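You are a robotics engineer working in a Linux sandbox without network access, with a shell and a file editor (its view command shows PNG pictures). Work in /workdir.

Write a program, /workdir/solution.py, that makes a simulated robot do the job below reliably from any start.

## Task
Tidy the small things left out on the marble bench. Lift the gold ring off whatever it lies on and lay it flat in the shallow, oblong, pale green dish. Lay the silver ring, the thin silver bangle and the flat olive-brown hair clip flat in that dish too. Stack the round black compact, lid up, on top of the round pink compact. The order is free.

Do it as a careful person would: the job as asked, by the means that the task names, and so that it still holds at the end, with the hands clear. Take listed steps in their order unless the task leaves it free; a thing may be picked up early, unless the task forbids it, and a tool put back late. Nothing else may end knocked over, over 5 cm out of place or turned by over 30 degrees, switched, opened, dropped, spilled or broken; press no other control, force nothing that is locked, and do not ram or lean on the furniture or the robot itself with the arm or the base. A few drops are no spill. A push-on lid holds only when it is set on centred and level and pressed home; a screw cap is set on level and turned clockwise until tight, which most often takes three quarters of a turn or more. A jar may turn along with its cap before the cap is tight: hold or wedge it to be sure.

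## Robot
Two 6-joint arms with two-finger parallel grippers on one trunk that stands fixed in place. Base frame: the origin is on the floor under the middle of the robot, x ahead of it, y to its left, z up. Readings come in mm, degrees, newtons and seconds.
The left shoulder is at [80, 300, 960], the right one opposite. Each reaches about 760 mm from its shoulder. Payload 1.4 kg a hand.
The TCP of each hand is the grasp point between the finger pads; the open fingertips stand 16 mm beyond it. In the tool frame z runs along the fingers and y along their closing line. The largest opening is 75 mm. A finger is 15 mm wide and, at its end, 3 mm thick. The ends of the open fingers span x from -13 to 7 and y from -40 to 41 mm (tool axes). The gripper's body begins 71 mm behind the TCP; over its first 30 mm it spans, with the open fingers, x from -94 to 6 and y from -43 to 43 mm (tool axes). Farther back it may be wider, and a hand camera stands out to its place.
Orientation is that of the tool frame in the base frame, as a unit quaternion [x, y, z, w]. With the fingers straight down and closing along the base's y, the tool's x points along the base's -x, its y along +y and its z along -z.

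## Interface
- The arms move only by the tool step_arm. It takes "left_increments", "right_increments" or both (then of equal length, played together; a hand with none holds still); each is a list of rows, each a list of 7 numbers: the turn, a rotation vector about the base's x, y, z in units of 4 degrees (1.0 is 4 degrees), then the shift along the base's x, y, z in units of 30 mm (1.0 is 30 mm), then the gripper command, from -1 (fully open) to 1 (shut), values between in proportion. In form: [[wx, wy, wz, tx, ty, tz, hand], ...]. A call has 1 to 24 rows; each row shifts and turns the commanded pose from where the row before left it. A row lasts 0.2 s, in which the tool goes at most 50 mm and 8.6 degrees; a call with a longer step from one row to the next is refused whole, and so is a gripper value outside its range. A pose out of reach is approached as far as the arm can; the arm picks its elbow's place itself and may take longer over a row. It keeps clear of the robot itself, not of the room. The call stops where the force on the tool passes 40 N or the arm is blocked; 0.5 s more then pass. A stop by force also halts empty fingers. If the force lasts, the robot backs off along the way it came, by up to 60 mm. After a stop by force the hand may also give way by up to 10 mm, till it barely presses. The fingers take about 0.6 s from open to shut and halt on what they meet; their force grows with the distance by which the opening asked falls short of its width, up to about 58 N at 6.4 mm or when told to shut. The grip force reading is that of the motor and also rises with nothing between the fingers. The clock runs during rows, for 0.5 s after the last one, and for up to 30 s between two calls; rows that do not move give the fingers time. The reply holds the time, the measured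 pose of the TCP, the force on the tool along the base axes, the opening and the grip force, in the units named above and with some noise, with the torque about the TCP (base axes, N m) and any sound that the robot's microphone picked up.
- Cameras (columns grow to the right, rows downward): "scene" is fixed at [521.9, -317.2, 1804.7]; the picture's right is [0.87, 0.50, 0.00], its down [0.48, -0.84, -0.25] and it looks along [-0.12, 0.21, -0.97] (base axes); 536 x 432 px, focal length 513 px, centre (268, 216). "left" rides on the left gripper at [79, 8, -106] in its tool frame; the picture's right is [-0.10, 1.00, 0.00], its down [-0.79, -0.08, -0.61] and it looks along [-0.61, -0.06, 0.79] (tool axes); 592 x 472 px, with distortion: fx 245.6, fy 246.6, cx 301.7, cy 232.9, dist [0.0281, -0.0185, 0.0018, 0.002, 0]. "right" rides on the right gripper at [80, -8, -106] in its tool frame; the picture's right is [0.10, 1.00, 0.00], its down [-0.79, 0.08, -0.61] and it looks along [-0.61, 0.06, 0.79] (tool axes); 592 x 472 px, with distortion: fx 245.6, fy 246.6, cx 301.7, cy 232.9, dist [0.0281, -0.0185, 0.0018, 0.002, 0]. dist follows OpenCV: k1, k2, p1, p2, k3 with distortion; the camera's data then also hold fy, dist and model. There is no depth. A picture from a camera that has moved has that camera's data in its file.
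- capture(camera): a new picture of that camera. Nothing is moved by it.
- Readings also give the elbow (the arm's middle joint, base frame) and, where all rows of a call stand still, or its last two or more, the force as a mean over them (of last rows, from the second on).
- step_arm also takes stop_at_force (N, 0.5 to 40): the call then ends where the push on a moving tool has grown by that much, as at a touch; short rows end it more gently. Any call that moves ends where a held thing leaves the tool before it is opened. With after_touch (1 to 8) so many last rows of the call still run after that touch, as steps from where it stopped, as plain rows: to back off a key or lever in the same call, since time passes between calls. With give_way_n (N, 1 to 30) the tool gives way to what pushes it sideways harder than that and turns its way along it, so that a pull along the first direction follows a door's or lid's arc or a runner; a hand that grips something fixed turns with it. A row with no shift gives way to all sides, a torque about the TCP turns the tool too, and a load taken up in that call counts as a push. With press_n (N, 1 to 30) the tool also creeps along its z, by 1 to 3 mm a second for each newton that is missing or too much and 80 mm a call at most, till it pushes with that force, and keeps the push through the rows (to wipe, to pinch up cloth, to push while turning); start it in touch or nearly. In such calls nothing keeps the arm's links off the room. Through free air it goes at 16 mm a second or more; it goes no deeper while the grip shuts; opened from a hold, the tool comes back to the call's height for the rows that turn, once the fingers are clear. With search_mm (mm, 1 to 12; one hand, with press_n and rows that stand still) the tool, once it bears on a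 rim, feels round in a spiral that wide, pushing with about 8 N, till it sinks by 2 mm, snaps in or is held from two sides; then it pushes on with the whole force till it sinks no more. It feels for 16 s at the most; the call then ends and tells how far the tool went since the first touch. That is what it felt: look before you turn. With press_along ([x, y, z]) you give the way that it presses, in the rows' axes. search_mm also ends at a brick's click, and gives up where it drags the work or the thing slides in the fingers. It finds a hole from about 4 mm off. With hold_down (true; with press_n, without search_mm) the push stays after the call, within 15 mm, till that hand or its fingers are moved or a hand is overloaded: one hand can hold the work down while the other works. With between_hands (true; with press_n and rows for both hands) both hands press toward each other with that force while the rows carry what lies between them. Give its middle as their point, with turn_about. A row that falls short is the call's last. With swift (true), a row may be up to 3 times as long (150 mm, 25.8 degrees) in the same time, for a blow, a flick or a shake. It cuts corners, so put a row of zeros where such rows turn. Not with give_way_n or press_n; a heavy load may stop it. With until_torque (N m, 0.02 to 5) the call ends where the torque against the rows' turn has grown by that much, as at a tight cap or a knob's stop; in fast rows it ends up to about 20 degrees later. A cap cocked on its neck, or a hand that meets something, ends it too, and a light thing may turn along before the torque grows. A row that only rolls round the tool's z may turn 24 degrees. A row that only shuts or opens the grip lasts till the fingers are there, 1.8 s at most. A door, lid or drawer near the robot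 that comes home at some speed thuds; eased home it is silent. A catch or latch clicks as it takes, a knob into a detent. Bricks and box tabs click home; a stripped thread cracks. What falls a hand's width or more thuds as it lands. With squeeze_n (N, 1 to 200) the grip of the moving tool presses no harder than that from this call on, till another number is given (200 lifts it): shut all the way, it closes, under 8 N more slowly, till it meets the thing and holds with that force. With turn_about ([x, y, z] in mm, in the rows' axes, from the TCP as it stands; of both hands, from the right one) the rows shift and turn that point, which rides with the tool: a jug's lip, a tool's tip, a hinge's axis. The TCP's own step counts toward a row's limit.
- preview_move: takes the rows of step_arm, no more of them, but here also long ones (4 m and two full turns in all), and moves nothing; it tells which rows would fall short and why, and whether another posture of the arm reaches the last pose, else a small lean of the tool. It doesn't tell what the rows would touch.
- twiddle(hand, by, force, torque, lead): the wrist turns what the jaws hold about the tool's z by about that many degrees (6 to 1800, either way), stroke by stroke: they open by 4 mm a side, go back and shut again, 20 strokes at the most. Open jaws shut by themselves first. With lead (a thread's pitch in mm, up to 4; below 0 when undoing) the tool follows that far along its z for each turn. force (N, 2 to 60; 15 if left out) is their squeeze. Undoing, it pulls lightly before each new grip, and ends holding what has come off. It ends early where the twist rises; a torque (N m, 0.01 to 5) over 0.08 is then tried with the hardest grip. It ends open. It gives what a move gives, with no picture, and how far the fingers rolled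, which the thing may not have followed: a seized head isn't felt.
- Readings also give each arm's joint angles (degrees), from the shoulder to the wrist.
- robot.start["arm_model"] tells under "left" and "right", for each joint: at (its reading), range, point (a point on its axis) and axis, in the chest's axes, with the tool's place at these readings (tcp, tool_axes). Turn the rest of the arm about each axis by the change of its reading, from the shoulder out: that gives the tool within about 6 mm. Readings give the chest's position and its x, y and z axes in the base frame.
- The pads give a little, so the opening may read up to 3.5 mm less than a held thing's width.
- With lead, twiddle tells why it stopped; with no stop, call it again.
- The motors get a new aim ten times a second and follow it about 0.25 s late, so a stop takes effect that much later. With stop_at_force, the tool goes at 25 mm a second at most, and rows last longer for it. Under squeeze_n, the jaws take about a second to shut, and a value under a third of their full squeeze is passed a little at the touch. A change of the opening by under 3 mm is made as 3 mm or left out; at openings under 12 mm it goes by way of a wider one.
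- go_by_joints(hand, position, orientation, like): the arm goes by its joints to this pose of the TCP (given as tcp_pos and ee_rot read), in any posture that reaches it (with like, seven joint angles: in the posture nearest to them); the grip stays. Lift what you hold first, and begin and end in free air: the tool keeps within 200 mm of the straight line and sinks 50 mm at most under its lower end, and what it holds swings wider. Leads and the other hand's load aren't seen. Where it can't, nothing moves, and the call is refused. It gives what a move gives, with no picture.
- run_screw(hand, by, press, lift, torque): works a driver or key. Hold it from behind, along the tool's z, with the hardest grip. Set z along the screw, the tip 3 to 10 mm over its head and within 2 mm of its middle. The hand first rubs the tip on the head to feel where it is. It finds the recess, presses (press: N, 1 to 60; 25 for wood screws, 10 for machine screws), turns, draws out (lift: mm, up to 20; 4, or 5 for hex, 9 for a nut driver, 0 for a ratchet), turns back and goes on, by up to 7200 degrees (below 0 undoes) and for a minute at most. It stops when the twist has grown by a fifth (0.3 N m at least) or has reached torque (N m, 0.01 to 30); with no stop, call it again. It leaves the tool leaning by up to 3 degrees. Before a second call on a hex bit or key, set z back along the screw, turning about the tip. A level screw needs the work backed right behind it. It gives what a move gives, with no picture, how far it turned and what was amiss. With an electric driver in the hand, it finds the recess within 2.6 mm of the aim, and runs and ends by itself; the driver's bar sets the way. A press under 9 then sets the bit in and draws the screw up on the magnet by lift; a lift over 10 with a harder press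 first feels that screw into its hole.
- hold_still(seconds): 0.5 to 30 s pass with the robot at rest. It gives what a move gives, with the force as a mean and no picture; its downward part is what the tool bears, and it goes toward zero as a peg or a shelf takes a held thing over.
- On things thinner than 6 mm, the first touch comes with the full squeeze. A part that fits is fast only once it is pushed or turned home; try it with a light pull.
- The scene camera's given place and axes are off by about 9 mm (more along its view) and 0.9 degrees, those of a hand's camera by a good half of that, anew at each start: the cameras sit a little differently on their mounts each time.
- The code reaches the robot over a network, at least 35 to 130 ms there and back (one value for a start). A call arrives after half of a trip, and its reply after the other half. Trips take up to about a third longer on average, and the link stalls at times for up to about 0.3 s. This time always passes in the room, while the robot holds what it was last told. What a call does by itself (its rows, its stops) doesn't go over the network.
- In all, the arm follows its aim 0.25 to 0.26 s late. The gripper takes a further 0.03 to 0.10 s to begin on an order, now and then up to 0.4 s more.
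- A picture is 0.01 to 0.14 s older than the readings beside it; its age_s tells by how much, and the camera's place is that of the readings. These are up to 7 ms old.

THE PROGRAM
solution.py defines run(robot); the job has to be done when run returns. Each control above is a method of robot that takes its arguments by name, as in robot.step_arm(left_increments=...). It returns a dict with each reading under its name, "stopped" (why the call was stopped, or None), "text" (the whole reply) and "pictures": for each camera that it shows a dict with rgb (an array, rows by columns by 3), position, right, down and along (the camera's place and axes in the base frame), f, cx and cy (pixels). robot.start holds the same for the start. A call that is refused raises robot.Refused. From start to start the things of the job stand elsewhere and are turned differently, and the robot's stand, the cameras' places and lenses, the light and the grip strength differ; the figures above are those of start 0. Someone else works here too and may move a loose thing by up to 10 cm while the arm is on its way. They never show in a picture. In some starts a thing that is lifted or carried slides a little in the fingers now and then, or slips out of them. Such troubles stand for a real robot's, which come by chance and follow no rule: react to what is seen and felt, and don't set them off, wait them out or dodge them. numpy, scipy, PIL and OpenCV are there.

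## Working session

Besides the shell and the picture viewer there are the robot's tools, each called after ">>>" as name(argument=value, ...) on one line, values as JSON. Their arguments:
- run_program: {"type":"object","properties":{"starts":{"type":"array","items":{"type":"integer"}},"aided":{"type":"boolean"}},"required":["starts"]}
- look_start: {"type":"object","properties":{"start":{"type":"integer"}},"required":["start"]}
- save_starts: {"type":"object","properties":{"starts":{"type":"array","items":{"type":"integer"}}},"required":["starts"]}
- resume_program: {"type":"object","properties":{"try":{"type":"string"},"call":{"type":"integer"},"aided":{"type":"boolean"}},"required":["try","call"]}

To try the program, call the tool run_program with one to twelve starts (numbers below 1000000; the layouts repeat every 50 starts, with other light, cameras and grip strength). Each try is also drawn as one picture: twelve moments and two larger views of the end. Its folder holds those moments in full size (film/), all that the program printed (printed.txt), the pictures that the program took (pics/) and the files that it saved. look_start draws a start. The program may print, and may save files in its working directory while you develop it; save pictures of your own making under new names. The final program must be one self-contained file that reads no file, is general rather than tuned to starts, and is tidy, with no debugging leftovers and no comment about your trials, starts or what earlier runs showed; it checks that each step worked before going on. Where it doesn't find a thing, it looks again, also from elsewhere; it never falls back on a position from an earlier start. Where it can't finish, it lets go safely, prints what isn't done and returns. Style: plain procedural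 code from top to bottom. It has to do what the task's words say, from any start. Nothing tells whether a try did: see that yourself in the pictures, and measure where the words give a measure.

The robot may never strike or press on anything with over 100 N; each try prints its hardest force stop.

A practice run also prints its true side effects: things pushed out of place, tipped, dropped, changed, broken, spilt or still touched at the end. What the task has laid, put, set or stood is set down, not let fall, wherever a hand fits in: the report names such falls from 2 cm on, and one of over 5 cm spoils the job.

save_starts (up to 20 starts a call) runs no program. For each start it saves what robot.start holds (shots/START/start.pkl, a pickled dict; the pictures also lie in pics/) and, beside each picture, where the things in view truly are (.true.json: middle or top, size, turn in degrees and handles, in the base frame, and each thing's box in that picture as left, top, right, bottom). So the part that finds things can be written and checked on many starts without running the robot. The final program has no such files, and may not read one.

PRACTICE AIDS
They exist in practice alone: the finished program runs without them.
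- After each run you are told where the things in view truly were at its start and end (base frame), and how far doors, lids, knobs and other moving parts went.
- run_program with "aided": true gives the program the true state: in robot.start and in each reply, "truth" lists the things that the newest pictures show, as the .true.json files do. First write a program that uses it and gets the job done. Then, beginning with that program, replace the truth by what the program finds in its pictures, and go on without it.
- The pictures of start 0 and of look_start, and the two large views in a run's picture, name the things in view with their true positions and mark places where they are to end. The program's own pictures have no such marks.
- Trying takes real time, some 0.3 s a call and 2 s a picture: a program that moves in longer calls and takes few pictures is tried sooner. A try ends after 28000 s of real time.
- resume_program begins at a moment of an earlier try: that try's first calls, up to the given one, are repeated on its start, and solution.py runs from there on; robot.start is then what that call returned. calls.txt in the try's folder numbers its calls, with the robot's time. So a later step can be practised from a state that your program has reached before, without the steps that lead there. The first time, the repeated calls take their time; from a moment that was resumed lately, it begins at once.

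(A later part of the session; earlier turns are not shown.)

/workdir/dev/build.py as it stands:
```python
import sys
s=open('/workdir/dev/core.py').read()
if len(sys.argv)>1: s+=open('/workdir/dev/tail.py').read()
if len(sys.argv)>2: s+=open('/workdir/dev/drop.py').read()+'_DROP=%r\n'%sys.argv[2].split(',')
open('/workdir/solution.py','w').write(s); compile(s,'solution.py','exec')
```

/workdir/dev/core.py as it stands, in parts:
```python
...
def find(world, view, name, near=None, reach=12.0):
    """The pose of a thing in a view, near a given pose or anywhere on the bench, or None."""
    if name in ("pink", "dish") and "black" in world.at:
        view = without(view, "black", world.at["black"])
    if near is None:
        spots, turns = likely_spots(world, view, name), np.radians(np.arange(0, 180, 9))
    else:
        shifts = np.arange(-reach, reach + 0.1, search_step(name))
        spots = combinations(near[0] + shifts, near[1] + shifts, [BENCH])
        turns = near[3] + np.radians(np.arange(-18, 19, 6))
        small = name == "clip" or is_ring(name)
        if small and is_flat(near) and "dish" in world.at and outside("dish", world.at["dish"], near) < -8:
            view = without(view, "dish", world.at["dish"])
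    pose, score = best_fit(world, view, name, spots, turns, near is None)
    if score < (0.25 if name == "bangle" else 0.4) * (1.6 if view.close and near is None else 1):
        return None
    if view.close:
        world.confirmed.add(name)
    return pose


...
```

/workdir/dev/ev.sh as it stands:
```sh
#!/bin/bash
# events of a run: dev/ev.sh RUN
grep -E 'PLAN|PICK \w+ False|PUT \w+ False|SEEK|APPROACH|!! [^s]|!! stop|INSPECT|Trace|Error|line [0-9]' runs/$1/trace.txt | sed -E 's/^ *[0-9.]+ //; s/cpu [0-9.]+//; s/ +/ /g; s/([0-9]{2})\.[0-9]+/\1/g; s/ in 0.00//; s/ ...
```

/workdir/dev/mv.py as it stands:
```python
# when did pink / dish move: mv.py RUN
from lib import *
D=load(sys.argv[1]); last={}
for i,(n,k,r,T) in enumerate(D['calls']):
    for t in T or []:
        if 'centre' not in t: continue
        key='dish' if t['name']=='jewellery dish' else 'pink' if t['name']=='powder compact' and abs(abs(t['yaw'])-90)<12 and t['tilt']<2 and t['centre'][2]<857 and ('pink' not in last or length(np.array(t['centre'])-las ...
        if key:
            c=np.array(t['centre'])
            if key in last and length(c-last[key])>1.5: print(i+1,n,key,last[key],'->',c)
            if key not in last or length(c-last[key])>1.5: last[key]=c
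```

```bash
cd /workdir; dev/ev.sh 022_start67; grep -A26 'DRAG' runs/022_start67/trace.txt | cut -c1-140; python3 dev/mv.py 022_start67; cat dev/ds.py; cat dev/mkrel.py
```

```text
c16 PLAN clip left DRAG cost 7.80 lean 37 pick -15 ([0.0 0.0 7.5],[4.2 23 0.0]) T[562, 55, 854] y176 tilt0
c35 PLAN clip left cost 6.85 lean 40 w 12 pick 355 place [568 29 854 170d] h -10 
c38 APPROACH failed clip
c38 PLAN clip left cost 6.85 lean 40 w 12 pick 355 place [568 29 854 170d] h -10 
c66 PLAN silver right cost 1.32 lean 33 w 23 pick 35 place [570 -50 854 26d] h 26 
c94 PLAN gold right cost 6.35 lean 43 w 22 pick 41 place [591 -1.9 854 59d] h 59 
c124 PLAN black left cost 0.00 lean 22 w 70 pick -6 place [459 42 868 -33d] h -33 
c159 INSPECT done: ['bangle', 'clip', 'silver', 'gold', 'black'] missing []
185.7 c16 PLAN clip left DRAG cost 7.80 lean 37 pick -15 ([0.0 0.0 7.5],[4.2 23.6 0.0]) T[562, 55, 854] y176 tilt0
196.2 c18     go z 70.0 elb 65 miss fwd 0.8 side -2.5 up -0.4 F [-5.4, 3.5, -1.7]
197.3 c20 look 5 l fit 0.93 n 3 tips [555.1 75.2 923.3] roll -0.1 scale -0.007 cpu 0.15
197.3 c20   find clip v5 [571.5 64.8 850.0 355d] (0.64,1.00,0.93) d [0.3 0.6]
199.9 c21     go z 21.0 elb 66 miss fwd 0.7 side 0.7 up -1.1 F [-4.3, 3.2, 0.8]
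201.0 c23 look 6 l fit 0.90 n 4 tips [568.9 64.6 872.1] roll 0.1 scale -0.007 cpu 0.08
201.0 c23   find clip v6 [574.3 64.3 850.0 535d] (0.68,1.00,0.72) d [2.8 -0.5]
206.6 c24   opening 0.00 -> 0.00 0.00
207.9 c25     go z 21.5 elb 64 miss fwd -0.4 side 1.0 up -1.5 F [-9.3, 4.5, -1.5]
208.9 c26     go z 21.5 elb 64 miss fwd -0.5 side 0.5 up -1.3 F [-3.6, 2.3, 0.1]
210.4 c27     go z 14.4 elb 65 miss fwd 1.6 side -0.1 up 1.0 F [-1.5, 0.9, 1.5]
211.8 c28     go z 9.9 elb 66 miss fwd -0.4 side -0.4 up -0.1 F [0.5, -0.2, 1.7]
213.2 c29     go z 6.5 elb 66 miss fwd -0.6 side 0.0 up -1.9 F [0.7, -0.9, 1.5]
214.5 c30     go z 4.9 elb 66 miss fwd -2.4 side 0.2 up -2.9 F [4.2, -2.7, 2.6]
215.2 c31   touch 0.27 miss fwd -2.6 side -0.0 [-2.1, 1.2, 0.7]
218.7 c33     go z 7.8 elb 70 miss fwd -2.7 side 4.6 up -0.2 F [5.2, -3.4, 0.3]
221.1 c34     go z 52.0 elb 62 miss fwd 6.8 side -3.4 up 9.8 F [-0.8, 0.8, -3.3]
222.6 c35     go z 70.0 elb 57 miss fwd 0.0 side -0.1 up 4.6 F [-1.3, 0.0, -1.7]
222.6 c35 PLAN clip left cost 6.85 lean 40 w 12.40 in 0.00 pick 355 place [568.6 29.3 854.0 170d] h -10   cpu 0.38
224.6 c36     go z 70.0 elb 68 miss fwd -0.2 side -1.6 up -4.9 F [4.7, -2.0, 0.6]
225.6 c38 look 7 l fit 0.93 n 5 tips [564.2 95.7 925.1] roll 0.1 scale -0.006 cpu 0.12
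225.6 c38   find clip v7 [570.2 86.6 850.0 535d] (0.97,1.00,1.00) d [-8.3 -1.4]
225.6 c38 APPROACH failed clip
225.6 c38 PLAN clip left cost 6.85 lean 40 w 12.40 in 0.00 pick 355 place [568.6 29.3 854.0 170d] h -10   cpu 0.38
227.5 c39     go z 70.0 elb 72 miss fwd -0.1 side -0.1 up 0.3 F [5.7, -2.7, 0.6]
228.5 c41 look 8 l fit 0.92 n 6 tips [555.4 93.1 919.6] roll 0.1 scale -0.006 cpu 0.09
228.5 c41   find clip v8 [570.1 86.5 850.0 535d] (0.97,1.00,1.00) d [-0.1 -0.1]
105 step_arm pink [450.  30. 855.] -> [452.  32. 855.]
107 step_arm pink [452.  32. 855.] -> [454.  30. 855.]
# labelled views: python3 dev/ds.py RUN... -> v/ds/RUN.pkl  (list of dicts with 'true' poses in the map frame)
from lib import *; from tr import truth
import os; os.makedirs('/workdir/v/ds',exist_ok=True)
KEY=dict(dish='jewellery dish',clip='hair clip',bangle='bangle',gold='gold ring',silver='silver ring')
HALF=dict(dish=8,clip=4.4,bangle=4.4,gold=3,silver=3.4,pink=5.4,black=5.4)
def build(run):
    D=load(run); n=int(run.split('start')[1]); T0=truth(n%50); V=D['views']
    d0=V[0]; at={a:r for a,_,r in d0['finds'] if r is not None}
    K={**KEY,'pink':'pink','black':'black'}
    ks=[k for k in at if k in('dish','pink','black','clip','bangle')]
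    A=np.array([at[k][:2] for k in ks]);B=np.array([T0[K[k]]['centre'][:2] for k in ks],float)
    m,inl=cv2.estimateAffinePartial2D(B,A,ransacReprojThreshold=4); rot=np.arctan2(m[1,0],m[0,0])
    pink=np.array(T0['pink']['centre'],float); out=[]; last={}
    for i,d in enumerate(V):
        if d['truth'] is None: continue
        now={}
        cs=[t for t in d['truth'] if t['name']=='powder compact']
        if len(cs)==2: cs.sort(key=lambda t:length(np.array(t['centre'])-pink)); now['pink'],now['black']=cs; pink=np.array(cs[0]['centre'],float)
        elif cs: now['pink' if length(np.array(cs[0]['centre'])-pink)<12 else 'black']=cs[0]
        for k,name in KEY.items():
            for t in d['truth']:
                if t['name']==name and 'centre' in t: now[k]=t
        true={}
        for k,t in now.items():
            z=t['centre'][2]-HALF[k]
            for s in (850,854,868):
                if abs(z-s)<1.3: z=s
            true[k]=np.array([*(m@[*t['centre'][:2],1]),z,np.radians(t['yaw'])+rot])
        last={**last,**true}
        out.append({**{k:d[k] for k in('rgb','place','axes','focal','centre','lens','close','free','tag','call')},'true':dict(last),'shown':set(true),'tilt':{k:t.get('tilt',0) for k,t in now.items()},'run':run,'no':i,'tips':d.get('tips'),'width':d.get('width')})
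    return d0,out
if __name__=='__main__':
    for run in sys.argv[1:]:
        d0,out=build(run); keep=[]
        for d in out:   # drop repeats
            if not any(length(d['place']-e['place'])<12 and d['tag']==e['tag'] and all(k in e['true'] and length(d['true'][k][:3]-e['true'][k][:3])<8 for k in d['true']) for e in keep): keep.append(d)
        pickle.dump(dict(scene={k:d0[k] for k in('rgb','place','axes','focal','centre','lens','close','free')},views=keep),open(f'/workdir/v/ds/{run}.pkl','wb')); print(run,len(out),len(keep))
# relevant close views of each thing, prepared once -> v/rel_NAME.pkl
from lib import *
cv2.setNumThreads(1)
out={n:[] for n in JOBS}
for w,d in dataset('01*',True):
    if any(q[2]>875 for k,q in d['true'].items() if k in d['shown']): continue
    v=None
    for n in JOBS:
        if n not in d['shown']: continue
        p=d['true'][n]
        if length(d['tips'][:2]-p[:2])>75: continue
        v=v or prep(w.chart,d)
        if seen_well(v,outline(n,p[None])[0]).mean()<0.6: continue
        vv=SimpleNamespace(**{k:getattr(v,k) for k in('place','axes','focal','centre','lens','close')}); vv.tones=v.tones.astype(np.float16); vv.free=v.free.astype(np.uint8)
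        out[n].append(SimpleNamespace(v=vv,d={k:d[k] for k in('rgb','place','axes','focal','centre','lens','close','tilt','tips')},at={k:q for k,q in d['true'].items() if d['tilt'].get(k,0)<6 or k==n},edge=w.chart.edge,tag=f"{d['run'][1:3]}_{d['run'][9:]}:{d['no']}"))
for n in JOBS: pickle.dump(out[n],open(f'/workdir/v/rel_{n}.pkl','wb')); print(n,len(out[n]),sum(c.d['tilt'][n]>6 for c in out[n]))
```

```bash
cd /workdir; python3 dev/ds.py 020_start52 020_start58 018_start12 022_start67 2>&1 | tail -4; sed -i "s/dataset('01\*',True)/dataset('0[12]*',True)/" dev/mkrel.py; cd dev; python3 mkrel.py; (python3 e8.py gold > /tmp/g.txt & python3 e8.py silver; wait; cat /tmp/g.txt; python3 e8.py silver >/dev/null; cp ../v/a.png ../v/b.png); sed -i 's/small = name == "clip" or is_ring(name)/small = name == "clip" #X/' core.py; (python3 e8.py gold > /tmp/g.txt & python3 e8.py silver; wait; cat /tmp/g.txt); sed -i 's/small = name == "clip" #X/small = name == "clip" or is_ring(name)/' core.py
```

```text
020_start52 71 68
020_start58 97 89
018_start12 27 27
022_start67 26 25
bangle 221 53
clip 195 37
silver 199 72
gold 148 26
black 173 35
silver flat 171 miss 12 off 6 wrong attitude 0.0 err [0.8 2.1] score [0.15 0.31 0.73 0.95]
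silver tilted 28 miss 11 off 12 wrong attitude 20.0 err [10.7 13.1] score [0.15 0.15 0.44 0.66]
41
gold flat 139 miss 1 off 2 wrong attitude 2.0 err [0.6 1.3] score [0.31 0.83 0.99 1.  ]
gold tilted 9 miss 3 off 3 wrong attitude 4.0 err [3.5 6.8] score [0.15 0.21 0.54 0.94]
9
silver flat 171 miss 10 off 6 wrong attitude 0.0 err [0.8 2.1] score [0.15 0.38 0.73 0.95]
silver tilted 28 miss 9 off 14 wrong attitude 15.0 err [ 7.1 12.1] score [0.15 0.15 0.44 0.62]
39
gold flat 139 miss 4 off 1 wrong attitude 1.0 err [0.6 1.2] score [0.19 0.7  0.99 1.  ]
gold tilted 9 miss 2 off 2 wrong attitude 4.0 err [2.9 8.5] score [0.15 0.16 0.56 0.92]
9
```

View /workdir/v/b.png

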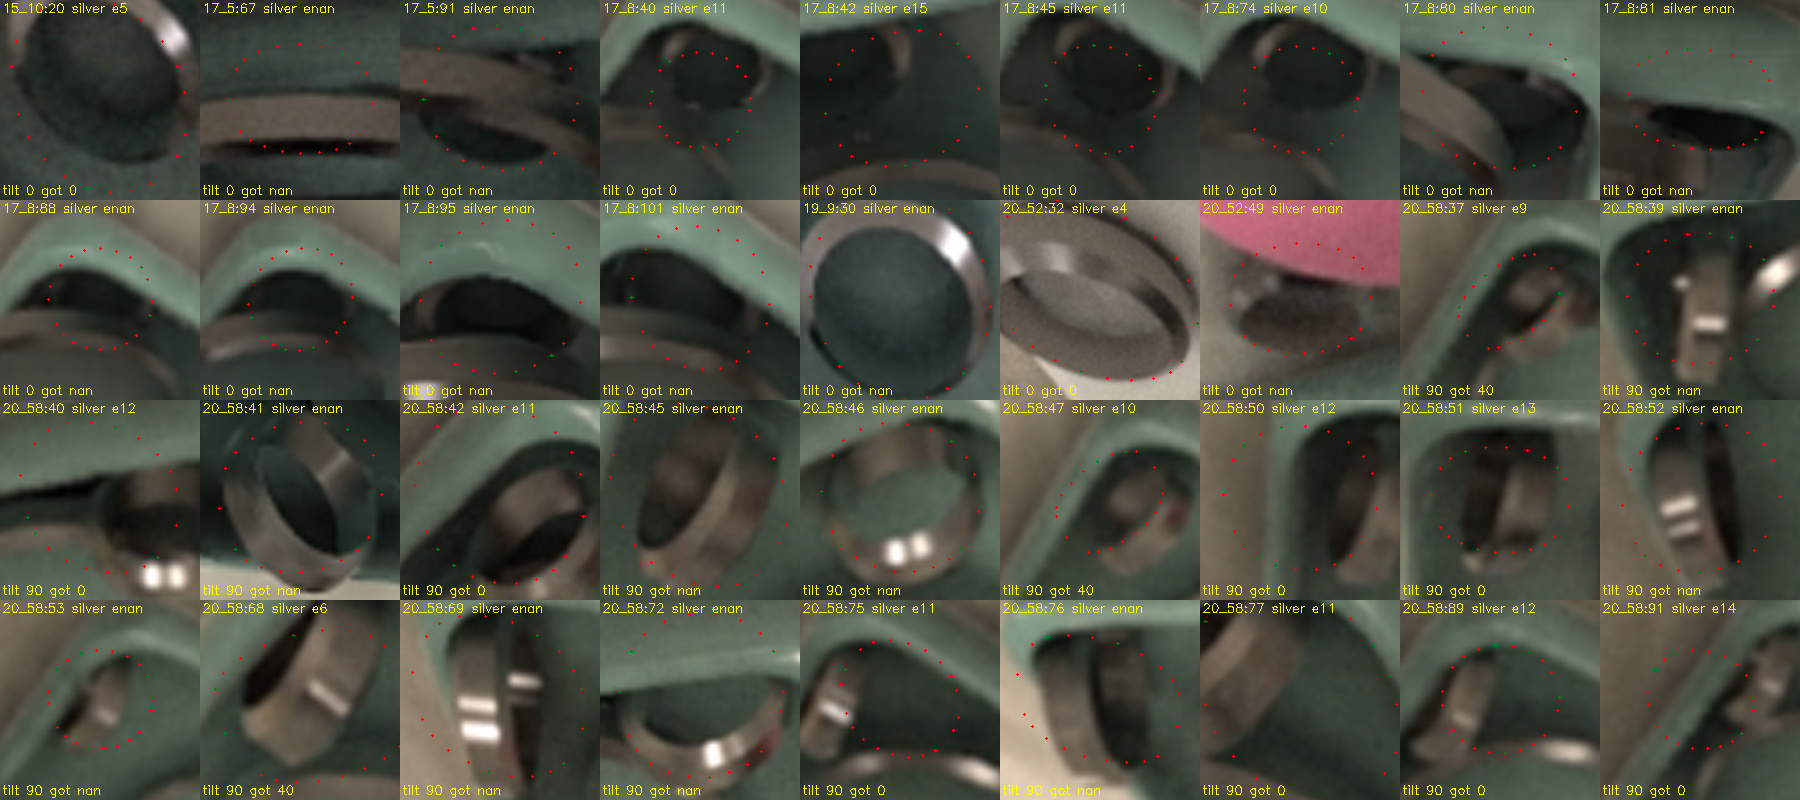

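```bash
cd /workdir; cp dev/core.py bak/core8.py; python3 dev/build.py dev
```

```text
(no output)
```

>>> run_program(starts=[100,101,102,103,104,105,106,107,108,109,114,119], aided=true)

```text
start 100: the program ran to its end; ended at 272 s after 170 calls; force stops 0; side effects: none; picture: runs/023_start100/film.png
truly, at the start (base frame, mm): gold ring middle [450.0, -20.0, 871.0], turned -90.0 degrees; jewellery dish top [565.0, -80.0, 854.0], turned -90.0 degrees; silver ring middle [394.0, -155.0, 853.0], turned 171.0 degrees; bangle middle [505.0, -343.0, 854.0], turned -126.0 degrees; hair clip middle [527.0, 191.0, 854.0], turned -160.0 degrees; powder compact middle [567.0, 65.0, 855.0], turned -70.0 degrees; powder compact middle [450.0, -20.0, 855.0], turned -90.0 degrees; compact lid middle [450.0, -20.0, 865.0], turned to -0.0 degrees (shut 0.0, open 115.0); hair clip jaw middle [525.0, 190.0, 857.0], turned to -0.0 degrees (shut 0.0, open 28.0); jewellery dish middle [565.0, -80.0, 858.0], turned -90.0 degrees; Sunday lid middle [497.0, 546.0, 876.0], turned to -0.0 degrees (shut 0.0, open 120.0); Saturday lid middle [497.0, 581.0, 876.0], turned to -0.0 degrees (shut 0.0, open 120.0); compact lid middle [567.0, 65.0, 865.0], turned to -0.0 degrees (shut 0.0, open 115.0); Friday lid middle [497.0, 615.0, 876.0], turned to -0.0 degrees (shut 0.0, open 120.0); travel bottle cap middle [710.0, 230.0, 968.0], turned -80.0 degrees; Thursday lid middle [497.0, 650.0, 876.0], turned to -0.0 degrees (shut 0.0, open 120.0)
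truly, at the end (base frame, mm): gold ring middle [586.0, -65.0, 857.0], turned -72.0 degrees; jewellery dish top [565.0, -80.0, 854.0], turned -90.0 degrees; silver ring middle [566.0, -101.0, 857.0], turned 168.0 degrees; bangle middle [560.0, -102.0, 858.0], turned -82.0 degrees; hair clip middle [558.0, -36.0, 858.0], turned 165.0 degrees; powder compact middle [451.0, -22.0, 873.0], turned -86.0 degrees; powder compact middle [450.0, -20.0, 855.0], turned -90.0 degrees
truly, parts that move: compact lid turns from 0 (shut) to 115 (open) degrees: -0 at the start, -0 to -0 on the way, -0 at the end; hair clip jaw turns from 0 (shut) to 28 (open) degrees: -0 at the start, -0 to -0 on the way, -0 at the end; Sunday lid turns from 0 (shut) to 120 (open) degrees: -0 at the start, -0 to -0 on the way, -0 at the end; Saturday lid turns from 0 (shut) to 120 (open) degrees: -0 at the start, -0 to -0 on the way, -0 at the end; compact lid turns from 0 (shut) to 115 (open) degrees: -0 at the start, -0 to -0 on the way, -0 at the end; Friday lid turns from 0 (shut) to 120 (open) degrees: -0 at the start, -0 to -0 on the way, -0 at the end; Thursday lid turns from 0 (shut) to 120 (open) degrees: -0 at the start, -0 to -0 on the way, -0 at the end; Wednesday lid turns from 0 (shut) to 120 (open) degrees: -0 at the start, -0 to -0 on the way, -0 at the end
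All five things are in their places.

start 101: the program ran to its end; ended at 277 s after 167 calls; force stops 0; side effects: none; picture: runs/023_start101/film.png
truly, at the start (base frame, mm): gold ring middle [450.0, -20.0, 871.0], turned -90.0 degrees; jewellery dish top [565.0, -80.0, 854.0], turned -90.0 degrees; silver ring middle [497.0, -194.0, 853.0], turned -50.0 degrees; bangle middle [522.0, -302.0, 854.0], turned -133.0 degrees; hair clip middle [561.0, 102.0, 854.0], turned 117.0 degrees; powder compact middle [533.0, 221.0, 855.0], turned -145.0 degrees; powder compact middle [450.0, -20.0, 855.0], turned -90.0 degrees; compact lid middle [450.0, -20.0, 865.0], turned to -0.0 degrees (shut 0.0, open 115.0); compact lid middle [533.0, 221.0, 865.0], turned to -0.0 degrees (shut 0.0, open 115.0); hair clip jaw middle [560.0, 104.0, 857.0], turned to -0.0 degrees (shut 0.0, open 28.0); jewellery dish middle [565.0, -80.0, 858.0], turned -90.0 degrees
truly, at the end (base frame, mm): gold ring middle [544.0, -61.0, 857.0], turned -100.0 degrees; jewellery dish top [565.0, -80.0, 854.0], turned -90.0 degrees; silver ring middle [571.0, -106.0, 857.0], turned -44.0 degrees; bangle middle [566.0, -108.0, 858.0], turned -94.0 degrees; hair clip middle [557.0, -36.0, 858.0], turned 161.0 degrees; powder compact middle [452.0, -21.0, 873.0], turned -174.0 degrees; powder compact middle [452.0, -20.0, 855.0], turned -90.0 degrees; Sunday lid middle [497.0, 546.0, 876.0], turned to -0.0 degrees (shut 0.0, open 120.0); weekly pill organiser middle [500.0, 650.0, 862.0], turned -90.0 degrees
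truly, parts that move: compact lid turns from 0 (shut) to 115 (open) degrees: -0 at the start, -0 to -0 on the way, -0 at the end; compact lid turns from 0 (shut) to 115 (open) degrees: -0 at the start, -0 to -0 on the way, -0 at the end; hair clip jaw turns from 0 (shut) to 28 (open) degrees: -0 at the start, -0 to -0 on the way, -0 at the end; compact lid turns from 0 (shut) to 115 (open) degrees: -0 at the start, -0 to -0 on the way, -0 at the end; Sunday lid turns from 0 (shut) to 120 (open) degrees: -0 at the start, -0 to -0 on the way, -0 at the end; Saturday lid turns from 0 (shut) to 120 (open) degrees: -0 at the start, -0 to -0 on the way, -0 at the end; Friday lid turns from 0 (shut) to 120 (open) degrees: -0 at the start, -0 to -0 on the way, -0 at the end; hand wash bottle pump slides from 0 (shut) to 12 (open) mm: -0 at the start, -0 to -0 on the way, -0 at the end
All five things are in their places.

start 102: the program ran to its end; ended at 267 s after 166 calls; force stops 0; side effects: none; picture: runs/023_start102/film.png
truly, at the start (base frame, mm): gold ring middle [400.0, 30.0, 871.0], turned -90.0 degrees; jewellery dish top [515.0, -30.0, 854.0], turned -90.0 degrees; silver ring middle [346.0, -151.0, 853.0], turned 40.0 degrees; bangle middle [444.0, -179.0, 854.0], turned 110.0 degrees; hair clip middle [406.0, 177.0, 854.0], turned 55.0 degrees; powder compact middle [504.0, 200.0, 855.0], turned 32.0 degrees; powder compact middle [400.0, 30.0, 855.0], turned -90.0 degrees; compact lid middle [400.0, 30.0, 865.0], turned to -0.0 degrees (shut 0.0, open 115.0); hair clip jaw middle [408.0, 179.0, 857.0], turned to -0.0 degrees (shut 0.0, open 28.0); compact lid middle [504.0, 200.0, 865.0], turned to -0.0 degrees (shut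 0.0, open 115.0); jewellery dish middle [515.0, -30.0, 858.0], turned -90.0 degrees; mixing cup middle [650.0, 170.0, 885.0], turned -90.0 degrees; sponge middle [670.0, -260.0, 866.0]; travel bottle cap middle [660.0, 280.0, 968.0], turned -80.0 degrees
truly, at the end (base frame, mm): gold ring middle [498.0, -10.0, 857.0], turned -132.0 degrees; jewellery dish top [515.0, -30.0, 854.0], turned -90.0 degrees; silver ring middle [523.0, -60.0, 857.0], turned 39.0 degrees; bangle middle [517.0, -59.0, 858.0], turned 138.0 degrees; hair clip middle [509.0, 16.0, 858.0], turned -1.0 degrees; powder compact middle [401.0, 30.0, 873.0], turned 7.0 degrees; powder compact middle [402.0, 30.0, 855.0], turned -90.0 degrees
truly, parts that move: compact lid turns from 0 (shut) to 115 (open) degrees: -0 at the start, -0 to -0 on the way, -0 at the end; hair clip jaw turns from 0 (shut) to 28 (open) degrees: -0 at the start, -0 to -0 on the way, -0 at the end; compact lid turns from 0 (shut) to 115 (open) degrees: -0 at the start, -0 to -0 on the way, -0 at the end; Sunday lid turns from 0 (shut) to 120 (open) degrees: -0 at the start, -0 to -0 on the way, -0 at the end; compact lid turns from 0 (shut) to 115 (open) degrees: -0 at the start, -0 to -0 on the way, -0 at the end; hand wash bottle pump slides from 0 (shut) to 12 (open) mm: -0 at the start, -0 to -0 on the way, -0 at the end; electric toothbrush button slides from 0 (shut) to 2 (open) mm: -0 at the start, -0 to -0 on the way, -0 at the end; Saturday lid turns from 0 (shut) to 120 (open) degrees: -0 at the start, -0 to -0 on the way, -0 at the end
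All five things are in their places.

start 103: the program ran to its end; ended at 275 s after 172 calls; force stops 0; side effects: none; picture: runs/023_start103/film.png
truly, at the start (base frame, mm): gold ring middle [450.0, 30.0, 871.0], turned -90.0 degrees; jewellery dish top [565.0, -30.0, 854.0], turned -90.0 degrees; silver ring middle [465.0, -221.0, 853.0], turned -159.0 degrees; bangle middle [446.0, -138.0, 854.0], turned -149.0 degrees; hair clip middle [466.0, 253.0, 854.0], turned -127.0 degrees; powder compact middle [599.0, 190.0, 855.0], turned -119.0 degrees; powder compact middle [450.0, 30.0, 855.0], turned -90.0 degrees; compact lid middle [450.0, 30.0, 865.0], turned to -0.0 degrees (shut 0.0, open 115.0); hair clip jaw middle [464.0, 251.0, 857.0], turned to -0.0 degrees (shut 0.0, open 28.0); jewellery dish middle [565.0, -30.0, 858.0], turned -90.0 degrees; sponge middle [720.0, -260.0, 866.0]; face cloth middle [757.0, -442.0, 853.0], its own corners [[658.0, -338.0, 853.0], [652.0, -536.0, 853.0], [851.0, -542.0, 853.0], [857.0, -345.0, 853.0]], 100% lying open; compact lid middle [599.0, 190.0, 865.0], turned to -0.0 degrees (shut 0.0, open 115.0); dental drawer middle [567.0, -615.0, 697.0], slid to 0.0 (shut 0.0, open 336.0); rechargeable battery middle [822.0, -212.0, 875.0], turned 50.0 degrees
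truly, at the end (base frame, mm): gold ring middle [581.0, -9.0, 857.0], turned -71.0 degrees; jewellery dish top [566.0, -30.0, 854.0], turned -90.0 degrees; silver ring middle [559.0, -57.0, 857.0], turned -145.0 degrees; bangle middle [563.0, -56.0, 858.0], turned -128.0 degrees; hair clip middle [558.0, 15.0, 858.0], turned 180.0 degrees; powder compact middle [449.0, 31.0, 873.0], turned -142.0 degrees; powder compact middle [450.0, 32.0, 855.0], turned -90.0 degrees
truly, parts that move: compact lid turns from 0 (shut) to 115 (open) degrees: -0 at the start, -0 to -0 on the way, -0 at the end; hair clip jaw turns from 0 (shut) to 28 (open) degrees: -0 at the start, -0 to -0 on the way, -0 at the end; compact lid turns from 0 (shut) to 115 (open) degrees: -0 at the start, -0 to -0 on the way, -0 at the end; dental drawer slides from 0 (shut) to 336 (open) mm: 0 at the start, 0 to 0 on the way, 0 at the end; compact lid turns from 0 (shut) to 115 (open) degrees: -0 at the start, -0 to -0 on the way, -0 at the end; Sunday lid turns from 0 (shut) to 120 (open) degrees: -0 at the start, -0 to -0 on the way, -0 at the end; Saturday lid turns from 0 (shut) to 120 (open) degrees: -0 at the start, -0 to -0 on the way, -0 at the end; hand wash bottle pump slides from 0 (shut) to 12 (open) mm: -0 at the start, -0 to -0 on the way, -0 at the end
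All five things are in their places.

start 104: the program ran to its end; ended at 346 s after 208 calls; force stops 0; side effects: none; picture: runs/023_start104/film.png
truly, at the start (base frame, mm): gold ring middle [550.0, 30.0, 871.0], turned -90.0 degrees; jewellery dish top [665.0, -30.0, 854.0], turned -90.0 degrees; silver ring middle [581.0, -123.0, 853.0], turned 44.0 degrees; bangle middle [531.0, -220.0, 854.0], turned 86.0 degrees; hair clip middle [519.0, 107.0, 854.0], turned 151.0 degrees; powder compact middle [657.0, 204.0, 855.0], turned 128.0 degrees; powder compact middle [550.0, 30.0, 855.0], turned -90.0 degrees; hair clip jaw middle [517.0, 108.0, 857.0], turned to -0.0 degrees (shut 0.0, open 28.0); compact lid middle [550.0, 30.0, 865.0], turned to -0.0 degrees (shut 0.0, open 115.0); compact lid middle [657.0, 204.0, 865.0], turned to -0.0 degrees (shut 0.0, open 115.0)
truly, at the end (base frame, mm): gold ring middle [637.0, -6.0, 857.0], turned -99.0 degrees; jewellery dish top [665.0, -30.0, 854.0], turned -90.0 degrees; silver ring middle [664.0, -46.0, 857.0], turned 49.0 degrees; bangle middle [669.0, -48.0, 858.0], turned 94.0 degrees; hair clip middle [659.0, 16.0, 858.0], turned 161.0 degrees; powder compact middle [550.0, 29.0, 873.0], turned 108.0 degrees; powder compact middle [551.0, 31.0, 855.0], turned -90.0 degrees
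truly, parts that move: hair clip jaw turns from 0 (shut) to 28 (open) degrees: -0 at the start, -0 to -0 on the way, -0 at the end; compact lid turns from 0 (shut) to 115 (open) degrees: -0 at the start, -0 to -0 on the way, -0 at the end; compact lid turns from 0 (shut) to 115 (open) degrees: -0 at the start, -0 to -0 on the way, -0 at the end; compact lid turns from 0 (shut) to 115 (open) degrees: -0 at the start, -0 to -0 on the way, -0 at the end; Sunday lid turns from 0 (shut) to 120 (open) degrees: -0 at the start, -0 to -0 on the way, -0 at the end; hand wash bottle pump slides from 0 (shut) to 12 (open) mm: -0 at the start, -0 to -0 on the way, -0 at the end; body care cupboard door turns from 0 (shut) to 95 (open) degrees: 0 at the start, 0 to 0 on the way, 0 at the end; compact lid turns from 0 (shut) to 115 (open) degrees: -0 at the start, -0 to -0 on the way, -0 at the end
All five things are in their places.

start 105: the program ran to its end; ended at 278 s after 169 calls; force stops 0; side effects: none; picture: runs/023_start105/film.png
truly, at the start (base frame, mm): gold ring middle [450.0, 30.0, 871.0], turned -90.0 degrees; jewellery dish top [565.0, -30.0, 854.0], turned -90.0 degrees; silver ring middle [451.0, -58.0, 853.0], turned -93.0 degrees; bangle middle [523.0, -317.0, 854.0], turned -127.0 degrees; hair clip middle [553.0, 135.0, 854.0], turned 85.0 degrees; powder compact middle [441.0, 248.0, 855.0], turned -67.0 degrees; powder compact middle [450.0, 30.0, 855.0], turned -90.0 degrees; compact lid middle [441.0, 248.0, 865.0], turned to -0.0 degrees (shut 0.0, open 115.0); compact lid middle [450.0, 30.0, 865.0], turned to -0.0 degrees (shut 0.0, open 115.0); hair clip jaw middle [553.0, 138.0, 857.0], turned to -0.0 degrees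 (shut 0.0, open 28.0); jewellery dish middle [565.0, -30.0, 858.0], turned -90.0 degrees; mixing cup middle [700.0, 170.0, 885.0], turned -90.0 degrees; travel bottle cap middle [710.0, 280.0, 968.0], turned -80.0 degrees
truly, at the end (base frame, mm): gold ring middle [549.0, 16.0, 857.0], turned -114.0 degrees; jewellery dish top [565.0, -30.0, 854.0], turned -90.0 degrees; silver ring middle [564.0, -58.0, 857.0], turned -99.0 degrees; bangle middle [560.0, -53.0, 858.0], turned -80.0 degrees; hair clip middle [565.0, 5.0, 858.0], turned 28.0 degrees; powder compact middle [452.0, 29.0, 873.0], turned -90.0 degrees; powder compact middle [454.0, 30.0, 855.0], turned -90.0 degrees
truly, parts that move: compact lid turns from 0 (shut) to 115 (open) degrees: -0 at the start, -0 to -0 on the way, -0 at the end; compact lid turns from 0 (shut) to 115 (open) degrees: -0 at the start, -0 to -0 on the way, -0 at the end; hair clip jaw turns from 0 (shut) to 28 (open) degrees: -0 at the start, -0 to -0 on the way, -0 at the end; Sunday lid turns from 0 (shut) to 120 (open) degrees: -0 at the start, -0 to -0 on the way, -0 at the end; compact lid turns from 0 (shut) to 115 (open) degrees: -0 at the start, -0 to -0 on the way, -0 at the end; hand wash bottle pump slides from 0 (shut) to 12 (open) mm: -0 at the start, -0 to -0 on the way, -0 at the end; electric toothbrush button slides from 0 (shut) to 2 (open) mm: -0 at the start, -0 to -0 on the way, -0 at the end; Saturday lid turns from 0 (shut) to 120 (open) degrees: -0 at the start, -0 to -0 on the way, -0 at the end
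All five things are in their places.

start 106: the program ran to its end; ended at 358 s after 225 calls; force stops 0; side effects: none; picture: runs/023_start106/film.png
truly, at the start (base frame, mm): gold ring middle [450.0, 80.0, 871.0], turned -90.0 degrees; jewellery dish top [565.0, 20.0, 854.0], turned -90.0 degrees; silver ring middle [564.0, -95.0, 853.0], turned -172.0 degrees; bangle middle [504.0, -235.0, 854.0], turned -39.0 degrees; hair clip middle [502.0, 300.0, 854.0], turned 2.0 degrees; powder compact middle [571.0, 227.0, 855.0], turned -100.0 degrees; powder compact middle [450.0, 80.0, 855.0], turned -90.0 degrees; compact lid middle [450.0, 80.0, 865.0], turned to -0.0 degrees (shut 0.0, open 115.0); hair clip jaw middle [505.0, 300.0, 857.0], turned to -0.0 degrees (shut 0.0, open 28.0); compact lid middle [571.0, 227.0, 865.0], turned to -0.0 degrees (shut 0.0, open 115.0); sponge middle [720.0, -210.0, 866.0]; jewellery dish middle [565.0, 20.0, 858.0], turned -90.0 degrees; dental drawer middle [567.0, -565.0, 697.0], slid to 0.0 (shut 0.0, open 336.0); face cloth middle [757.0, -392.0, 853.0], its own corners [[658.0, -288.0, 853.0], [652.0, -486.0, 853.0], [851.0, -492.0, 853.0], [857.0, -295.0, 853.0]], 100% lying open; mixing cup middle [700.0, 220.0, 885.0], turned -90.0 degrees; rechargeable battery middle [822.0, -162.0, 875.0], turned 50.0 degrees
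truly, at the end (base frame, mm): gold ring middle [541.0, 36.0, 857.0], turned -73.0 degrees; jewellery dish top [565.0, 20.0, 854.0], turned -90.0 degrees; silver ring middle [572.0, -9.0, 857.0], turned -163.0 degrees; bangle middle [569.0, -6.0, 858.0], turned 2.0 degrees; hair clip middle [564.0, 66.0, 858.0], turned -8.0 degrees; powder compact middle [454.0, 79.0, 873.0], turned -124.0 degrees; powder compact middle [454.0, 81.0, 855.0], turned -90.0 degrees
truly, parts that move: compact lid turns from 0 (shut) to 115 (open) degrees: -0 at the start, -0 to -0 on the way, -0 at the end; hair clip jaw turns from 0 (shut) to 28 (open) degrees: -0 at the start, -0 to -0 on the way, -0 at the end; compact lid turns from 0 (shut) to 115 (open) degrees: -0 at the start, -0 to -0 on the way, -0 at the end; dental drawer slides from 0 (shut) to 336 (open) mm: 0 at the start, 0 to 0 on the way, 0 at the end; Sunday lid turns from 0 (shut) to 120 (open) degrees: -0 at the start, -0 to -0 on the way, -0 at the end; compact lid turns from 0 (shut) to 115 (open) degrees: -0 at the start, -0 to -0 on the way, -0 at the end; Saturday lid turns from 0 (shut) to 120 (open) degrees: -0 at the start, -0 to -0 on the way, -0 at the end; electric toothbrush button slides from 0 (shut) to 2 (open) mm: -0 at the start, -0 to -0 on the way, -0 at the end
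All five things are in their places.

start 107: the program ran to its end; ended at 271 s after 168 calls; force stops 0; side effects: none; picture: runs/023_start107/film.png
truly, at the start (base frame, mm): gold ring middle [400.0, 30.0, 871.0], turned -90.0 degrees; jewellery dish top [515.0, -30.0, 854.0], turned -90.0 degrees; silver ring middle [422.0, -155.0, 853.0], turned 79.0 degrees; bangle middle [429.0, -344.0, 854.0], turned 146.0 degrees; hair clip middle [374.0, 179.0, 854.0], turned -107.0 degrees; powder compact middle [516.0, 266.0, 855.0], turned -88.0 degrees; powder compact middle [400.0, 30.0, 855.0], turned -90.0 degrees; hair clip jaw middle [373.0, 176.0, 857.0], turned to -0.0 degrees (shut 0.0, open 28.0); compact lid middle [400.0, 30.0, 865.0], turned to -0.0 degrees (shut 0.0, open 115.0); compact lid middle [516.0, 266.0, 865.0], turned to -0.0 degrees (shut 0.0, open 115.0); jewellery dish middle [515.0, -30.0, 858.0], turned -90.0 degrees; mixing cup middle [650.0, 170.0, 885.0], turned -90.0 degrees; travel bottle cap middle [660.0, 280.0, 968.0], turned -80.0 degrees; travel bottle middle [660.0, 280.0, 911.0], turned -80.0 degrees
truly, at the end (base frame, mm): gold ring middle [496.0, -8.0, 857.0], turned -132.0 degrees; jewellery dish top [515.0, -30.0, 854.0], turned -90.0 degrees; silver ring middle [522.0, -61.0, 857.0], turned 86.0 degrees; bangle middle [517.0, -57.0, 858.0], turned -161.0 degrees; hair clip middle [517.0, 17.0, 858.0], turned -176.0 degrees; powder compact middle [400.0, 28.0, 873.0], turned -121.0 degrees; powder compact middle [400.0, 30.0, 855.0], turned -90.0 degrees
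truly, parts that move: hair clip jaw turns from 0 (shut) to 28 (open) degrees: -0 at the start, -0 to -0 on the way, -0 at the end; compact lid turns from 0 (shut) to 115 (open) degrees: -0 at the start, -0 to -0 on the way, -0 at the end; compact lid turns from 0 (shut) to 115 (open) degrees: -0 at the start, -0 to -0 on the way, -0 at the end; Sunday lid turns from 0 (shut) to 120 (open) degrees: -0 at the start, -0 to -0 on the way, -0 at the end; compact lid turns from 0 (shut) to 115 (open) degrees: -0 at the start, -0 to -0 on the way, -0 at the end; hand wash bottle pump slides from 0 (shut) to 12 (open) mm: -0 at the start, -0 to -0 on the way, -0 at the end; Saturday lid turns from 0 (shut) to 120 (open) degrees: -0 at the start, -0 to -0 on the way, -0 at the end; Friday lid turns from 0 (shut) to 120 (open) degrees: -0 at the start, -0 to -0 on the way, -0 at the end
All five things are in their places.

start 108: the program ran to its end; ended at 283 s after 168 calls; force stops 0; side effects: none; picture: runs/023_start108/film.png
truly, at the start (base frame, mm): gold ring middle [450.0, 30.0, 871.0], turned -90.0 degrees; jewellery dish top [565.0, -30.0, 854.0], turned -90.0 degrees; silver ring middle [458.0, -182.0, 853.0], turned 64.0 degrees; bangle middle [601.0, -273.0, 854.0], turned 93.0 degrees; hair clip middle [449.0, 235.0, 854.0], turned -42.0 degrees; powder compact middle [561.0, 236.0, 855.0], turned 19.0 degrees; powder compact middle [450.0, 30.0, 855.0], turned -90.0 degrees; hair clip jaw middle [451.0, 233.0, 857.0], turned to -0.0 degrees (shut 0.0, open 28.0); compact lid middle [450.0, 30.0, 865.0], turned to -0.0 degrees (shut 0.0, open 115.0); compact lid middle [561.0, 236.0, 865.0], turned to -0.0 degrees (shut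 0.0, open 115.0); jewellery dish middle [565.0, -30.0, 858.0], turned -90.0 degrees; mixing cup middle [700.0, 170.0, 885.0], turned -90.0 degrees; travel bottle cap middle [710.0, 280.0, 968.0], turned -80.0 degrees
truly, at the end (base frame, mm): gold ring middle [588.0, -14.0, 857.0], turned -87.0 degrees; jewellery dish top [565.0, -30.0, 854.0], turned -90.0 degrees; silver ring middle [563.0, -60.0, 857.0], turned 65.0 degrees; bangle middle [563.0, -57.0, 858.0], turned 131.0 degrees; hair clip middle [556.0, 15.0, 858.0], turned 1.0 degrees; powder compact middle [448.0, 31.0, 873.0], turned -10.0 degrees; powder compact middle [450.0, 32.0, 855.0], turned -90.0 degrees
truly, parts that move: hair clip jaw turns from 0 (shut) to 28 (open) degrees: -0 at the start, -0 to -0 on the way, -0 at the end; compact lid turns from 0 (shut) to 115 (open) degrees: -0 at the start, -0 to -0 on the way, -0 at the end; compact lid turns from 0 (shut) to 115 (open) degrees: -0 at the start, -0 to -0 on the way, -0 at the end; compact lid turns from 0 (shut) to 115 (open) degrees: -0 at the start, -0 to -0 on the way, -0 at the end; Sunday lid turns from 0 (shut) to 120 (open) degrees: -0 at the start, -0 to -0 on the way, -0 at the end; Saturday lid turns from 0 (shut) to 120 (open) degrees: -0 at the start, -0 to -0 on the way, -0 at the end; Friday lid turns from 0 (shut) to 120 (open) degrees: -0 at the start, -0 to -0 on the way, -0 at the end; Thursday lid turns from 0 (shut) to 120 (open) degrees: -0 at the start, -0 to -0 on the way, -0 at the end
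All five things are in their places.

start 109: the program ran to its end; ended at 298 s after 184 calls; force stops 0; side effects: none; picture: runs/023_start109/film.png
truly, at the start (base frame, mm): gold ring middle [400.0, -20.0, 871.0], turned -90.0 degrees; jewellery dish top [515.0, -80.0, 854.0], turned -90.0 degrees; silver ring middle [398.0, -280.0, 853.0], turned 124.0 degrees; bangle middle [410.0, -136.0, 854.0], turned 95.0 degrees; hair clip middle [389.0, 145.0, 854.0], turned -164.0 degrees; powder compact middle [537.0, 127.0, 855.0], turned -5.0 degrees; powder compact middle [400.0, -20.0, 855.0], turned -90.0 degrees; hair clip jaw middle [386.0, 144.0, 857.0], turned to -0.0 degrees (shut 0.0, open 28.0); compact lid middle [400.0, -20.0, 865.0], turned to -0.0 degrees (shut 0.0, open 115.0); jewellery dish middle [515.0, -80.0, 858.0], turned -90.0 degrees; Sunday lid middle [447.0, 546.0, 876.0], turned to -0.0 degrees (shut 0.0, open 120.0); compact lid middle [537.0, 127.0, 865.0], turned to -0.0 degrees (shut 0.0, open 115.0); Saturday lid middle [447.0, 581.0, 876.0], turned to -0.0 degrees (shut 0.0, open 120.0); travel bottle cap middle [660.0, 230.0, 968.0], turned -80.0 degrees; Friday lid middle [447.0, 615.0, 876.0], turned to -0.0 degrees (shut 0.0, open 120.0); travel bottle middle [660.0, 230.0, 911.0], turned -80.0 degrees
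truly, at the end (base frame, mm): gold ring middle [537.0, -58.0, 857.0], turned -86.0 degrees; jewellery dish top [515.0, -80.0, 854.0], turned -90.0 degrees; silver ring middle [518.0, -110.0, 857.0], turned 145.0 degrees; bangle middle [514.0, -109.0, 858.0], turned 123.0 degrees; hair clip middle [509.0, -34.0, 858.0], turned -169.0 degrees; powder compact middle [401.0, -19.0, 873.0], turned -26.0 degrees; powder compact middle [402.0, -19.0, 855.0], turned -90.0 degrees
truly, parts that move: hair clip jaw turns from 0 (shut) to 28 (open) degrees: -0 at the start, -0 to -0 on the way, -0 at the end; compact lid turns from 0 (shut) to 115 (open) degrees: -0 at the start, -0 to -0 on the way, -0 at the end; Sunday lid turns from 0 (shut) to 120 (open) degrees: -0 at the start, -0 to -0 on the way, -0 at the end; compact lid turns from 0 (shut) to 115 (open) degrees: -0 at the start, -0 to -0 on the way, -0 at the end; Saturday lid turns from 0 (shut) to 120 (open) degrees: -0 at the start, -0 to -0 on the way, -0 at the end; Friday lid turns from 0 (shut) to 120 (open) degrees: -0 at the start, -0 to -0 on the way, -0 at the end; compact lid turns from 0 (shut) to 115 (open) degrees: -0 at the start, -0 to -0 on the way, -0 at the end; Thursday lid turns from 0 (shut) to 120 (open) degrees: -0 at the start, -0 to -0 on the way, -0 at the end
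All five things are in their places.

start 114: the program ran to its end; ended at 336 s after 207 calls; force stops 0; side effects: none; picture: runs/023_start114/film.png
truly, at the start (base frame, mm): gold ring middle [550.0, 30.0, 871.0], turned -90.0 degrees; jewellery dish top [665.0, -30.0, 854.0], turned -90.0 degrees; silver ring middle [578.0, -129.0, 853.0], turned -173.0 degrees; bangle middle [646.0, -345.0, 854.0], turned 149.0 degrees; hair clip middle [525.0, 258.0, 854.0], turned -105.0 degrees; powder compact middle [663.0, 287.0, 855.0], turned 77.0 degrees; powder compact middle [550.0, 30.0, 855.0], turned -90.0 degrees; compact lid middle [550.0, 30.0, 865.0], turned to -0.0 degrees (shut 0.0, open 115.0); hair clip jaw middle [524.0, 255.0, 857.0], turned to -0.0 degrees (shut 0.0, open 28.0); jewellery dish middle [665.0, -30.0, 858.0], turned -90.0 degrees; sponge middle [820.0, -260.0, 866.0]
truly, at the end (base frame, mm): gold ring middle [639.0, -8.0, 857.0], turned -90.0 degrees; jewellery dish top [665.0, -30.0, 854.0], turned -90.0 degrees; silver ring middle [656.0, -49.0, 857.0], turned -168.0 degrees; bangle middle [662.0, -53.0, 858.0], turned 177.0 degrees; hair clip middle [664.0, 12.0, 858.0], turned 160.0 degrees; powder compact middle [548.0, 29.0, 873.0], turned 48.0 degrees; powder compact middle [550.0, 29.0, 855.0], turned -90.0 degrees; Sunday lid middle [597.0, 596.0, 876.0], turned to -0.0 degrees (shut 0.0, open 120.0)
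truly, parts that move: compact lid turns from 0 (shut) to 115 (open) degrees: -0 at the start, -0 to -0 on the way, 0 at the end; hair clip jaw turns from 0 (shut) to 28 (open) degrees: -0 at the start, -0 to -0 on the way, -0 at the end; Sunday lid turns from 0 (shut) to 120 (open) degrees: -0 at the start, -0 to -0 on the way, -0 at the end; compact lid turns from 0 (shut) to 115 (open) degrees: -0 at the start, -0 to -0 on the way, -0 at the end; compact lid turns from 0 (shut) to 115 (open) degrees: -0 at the start, -0 to -0 on the way, -0 at the end; hand wash bottle pump slides from 0 (shut) to 12 (open) mm: -0 at the start, -0 to -0 on the way, -0 at the end; dental drawer slides from 0 (shut) to 336 (open) mm: 0 at the start, 0 to 0 on the way, 0 at the end; electric toothbrush button slides from 0 (shut) to 2 (open) mm: -0 at the start, -0 to -0 on the way, -0 at the end
All five things are in their places.

start 119: the program ran to its end; ended at 300 s after 186 calls; force stops 0; side effects: none; picture: runs/023_start119/film.png
truly, at the start (base frame, mm): gold ring middle [550.0, 130.0, 871.0], turned -90.0 degrees; jewellery dish top [665.0, 70.0, 854.0], turned -90.0 degrees; silver ring middle [495.0, -27.0, 853.0], turned -131.0 degrees; bangle middle [536.0, -186.0, 854.0], turned 32.0 degrees; hair clip middle [650.0, 330.0, 854.0], turned 142.0 degrees; powder compact middle [541.0, 233.0, 855.0], turned 41.0 degrees; powder compact middle [550.0, 130.0, 855.0], turned -90.0 degrees; compact lid middle [541.0, 233.0, 865.0], turned to -0.0 degrees (shut 0.0, open 115.0); compact lid middle [550.0, 130.0, 865.0], turned to -0.0 degrees (shut 0.0, open 115.0); dental drawer middle [667.0, -515.0, 697.0], slid to 0.0 (shut 0.0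, open 336.0); hair clip jaw middle [648.0, 332.0, 857.0], turned to -0.0 degrees (shut 0.0, open 28.0); jewellery dish middle [665.0, 70.0, 858.0], turned -90.0 degrees; sponge middle [820.0, -160.0, 866.0]
truly, at the end (base frame, mm): gold ring middle [680.0, 46.0, 857.0], turned -77.0 degrees; jewellery dish top [665.0, 70.0, 854.0], turned -90.0 degrees; silver ring middle [661.0, 91.0, 857.0], turned -113.0 degrees; bangle middle [665.0, 96.0, 858.0], turned 87.0 degrees; hair clip middle [654.0, 26.0, 858.0], turned 163.0 degrees; powder compact middle [553.0, 128.0, 873.0], turned 30.0 degrees; powder compact middle [550.0, 130.0, 855.0], turned -90.0 degrees
truly, parts that move: compact lid turns from 0 (shut) to 115 (open) degrees: -0 at the start, -0 to -0 on the way, -0 at the end; compact lid turns from 0 (shut) to 115 (open) degrees: -0 at the start, -0 to -0 on the way, -0 at the end; dental drawer slides from 0 (shut) to 336 (open) mm: 0 at the start, 0 to 0 on the way, 0 at the end; hair clip jaw turns from 0 (shut) to 28 (open) degrees: -0 at the start, -0 to -0 on the way, -0 at the end; compact lid turns from 0 (shut) to 115 (open) degrees: -0 at the start, -0 to -0 on the way, -0 at the end; hand wash bottle pump slides from 0 (shut) to 12 (open) mm: -0 at the start, -0 to -0 on the way, -0 at the end; body care cupboard door turns from 0 (shut) to 95 (open) degrees: 0 at the start, 0 to 0 on the way, 0 at the end; compact lid turns from 0 (shut) to 115 (open) degrees: -0 at the start, -0 to -0 on the way, -0 at the end
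All five things are in their places.
```

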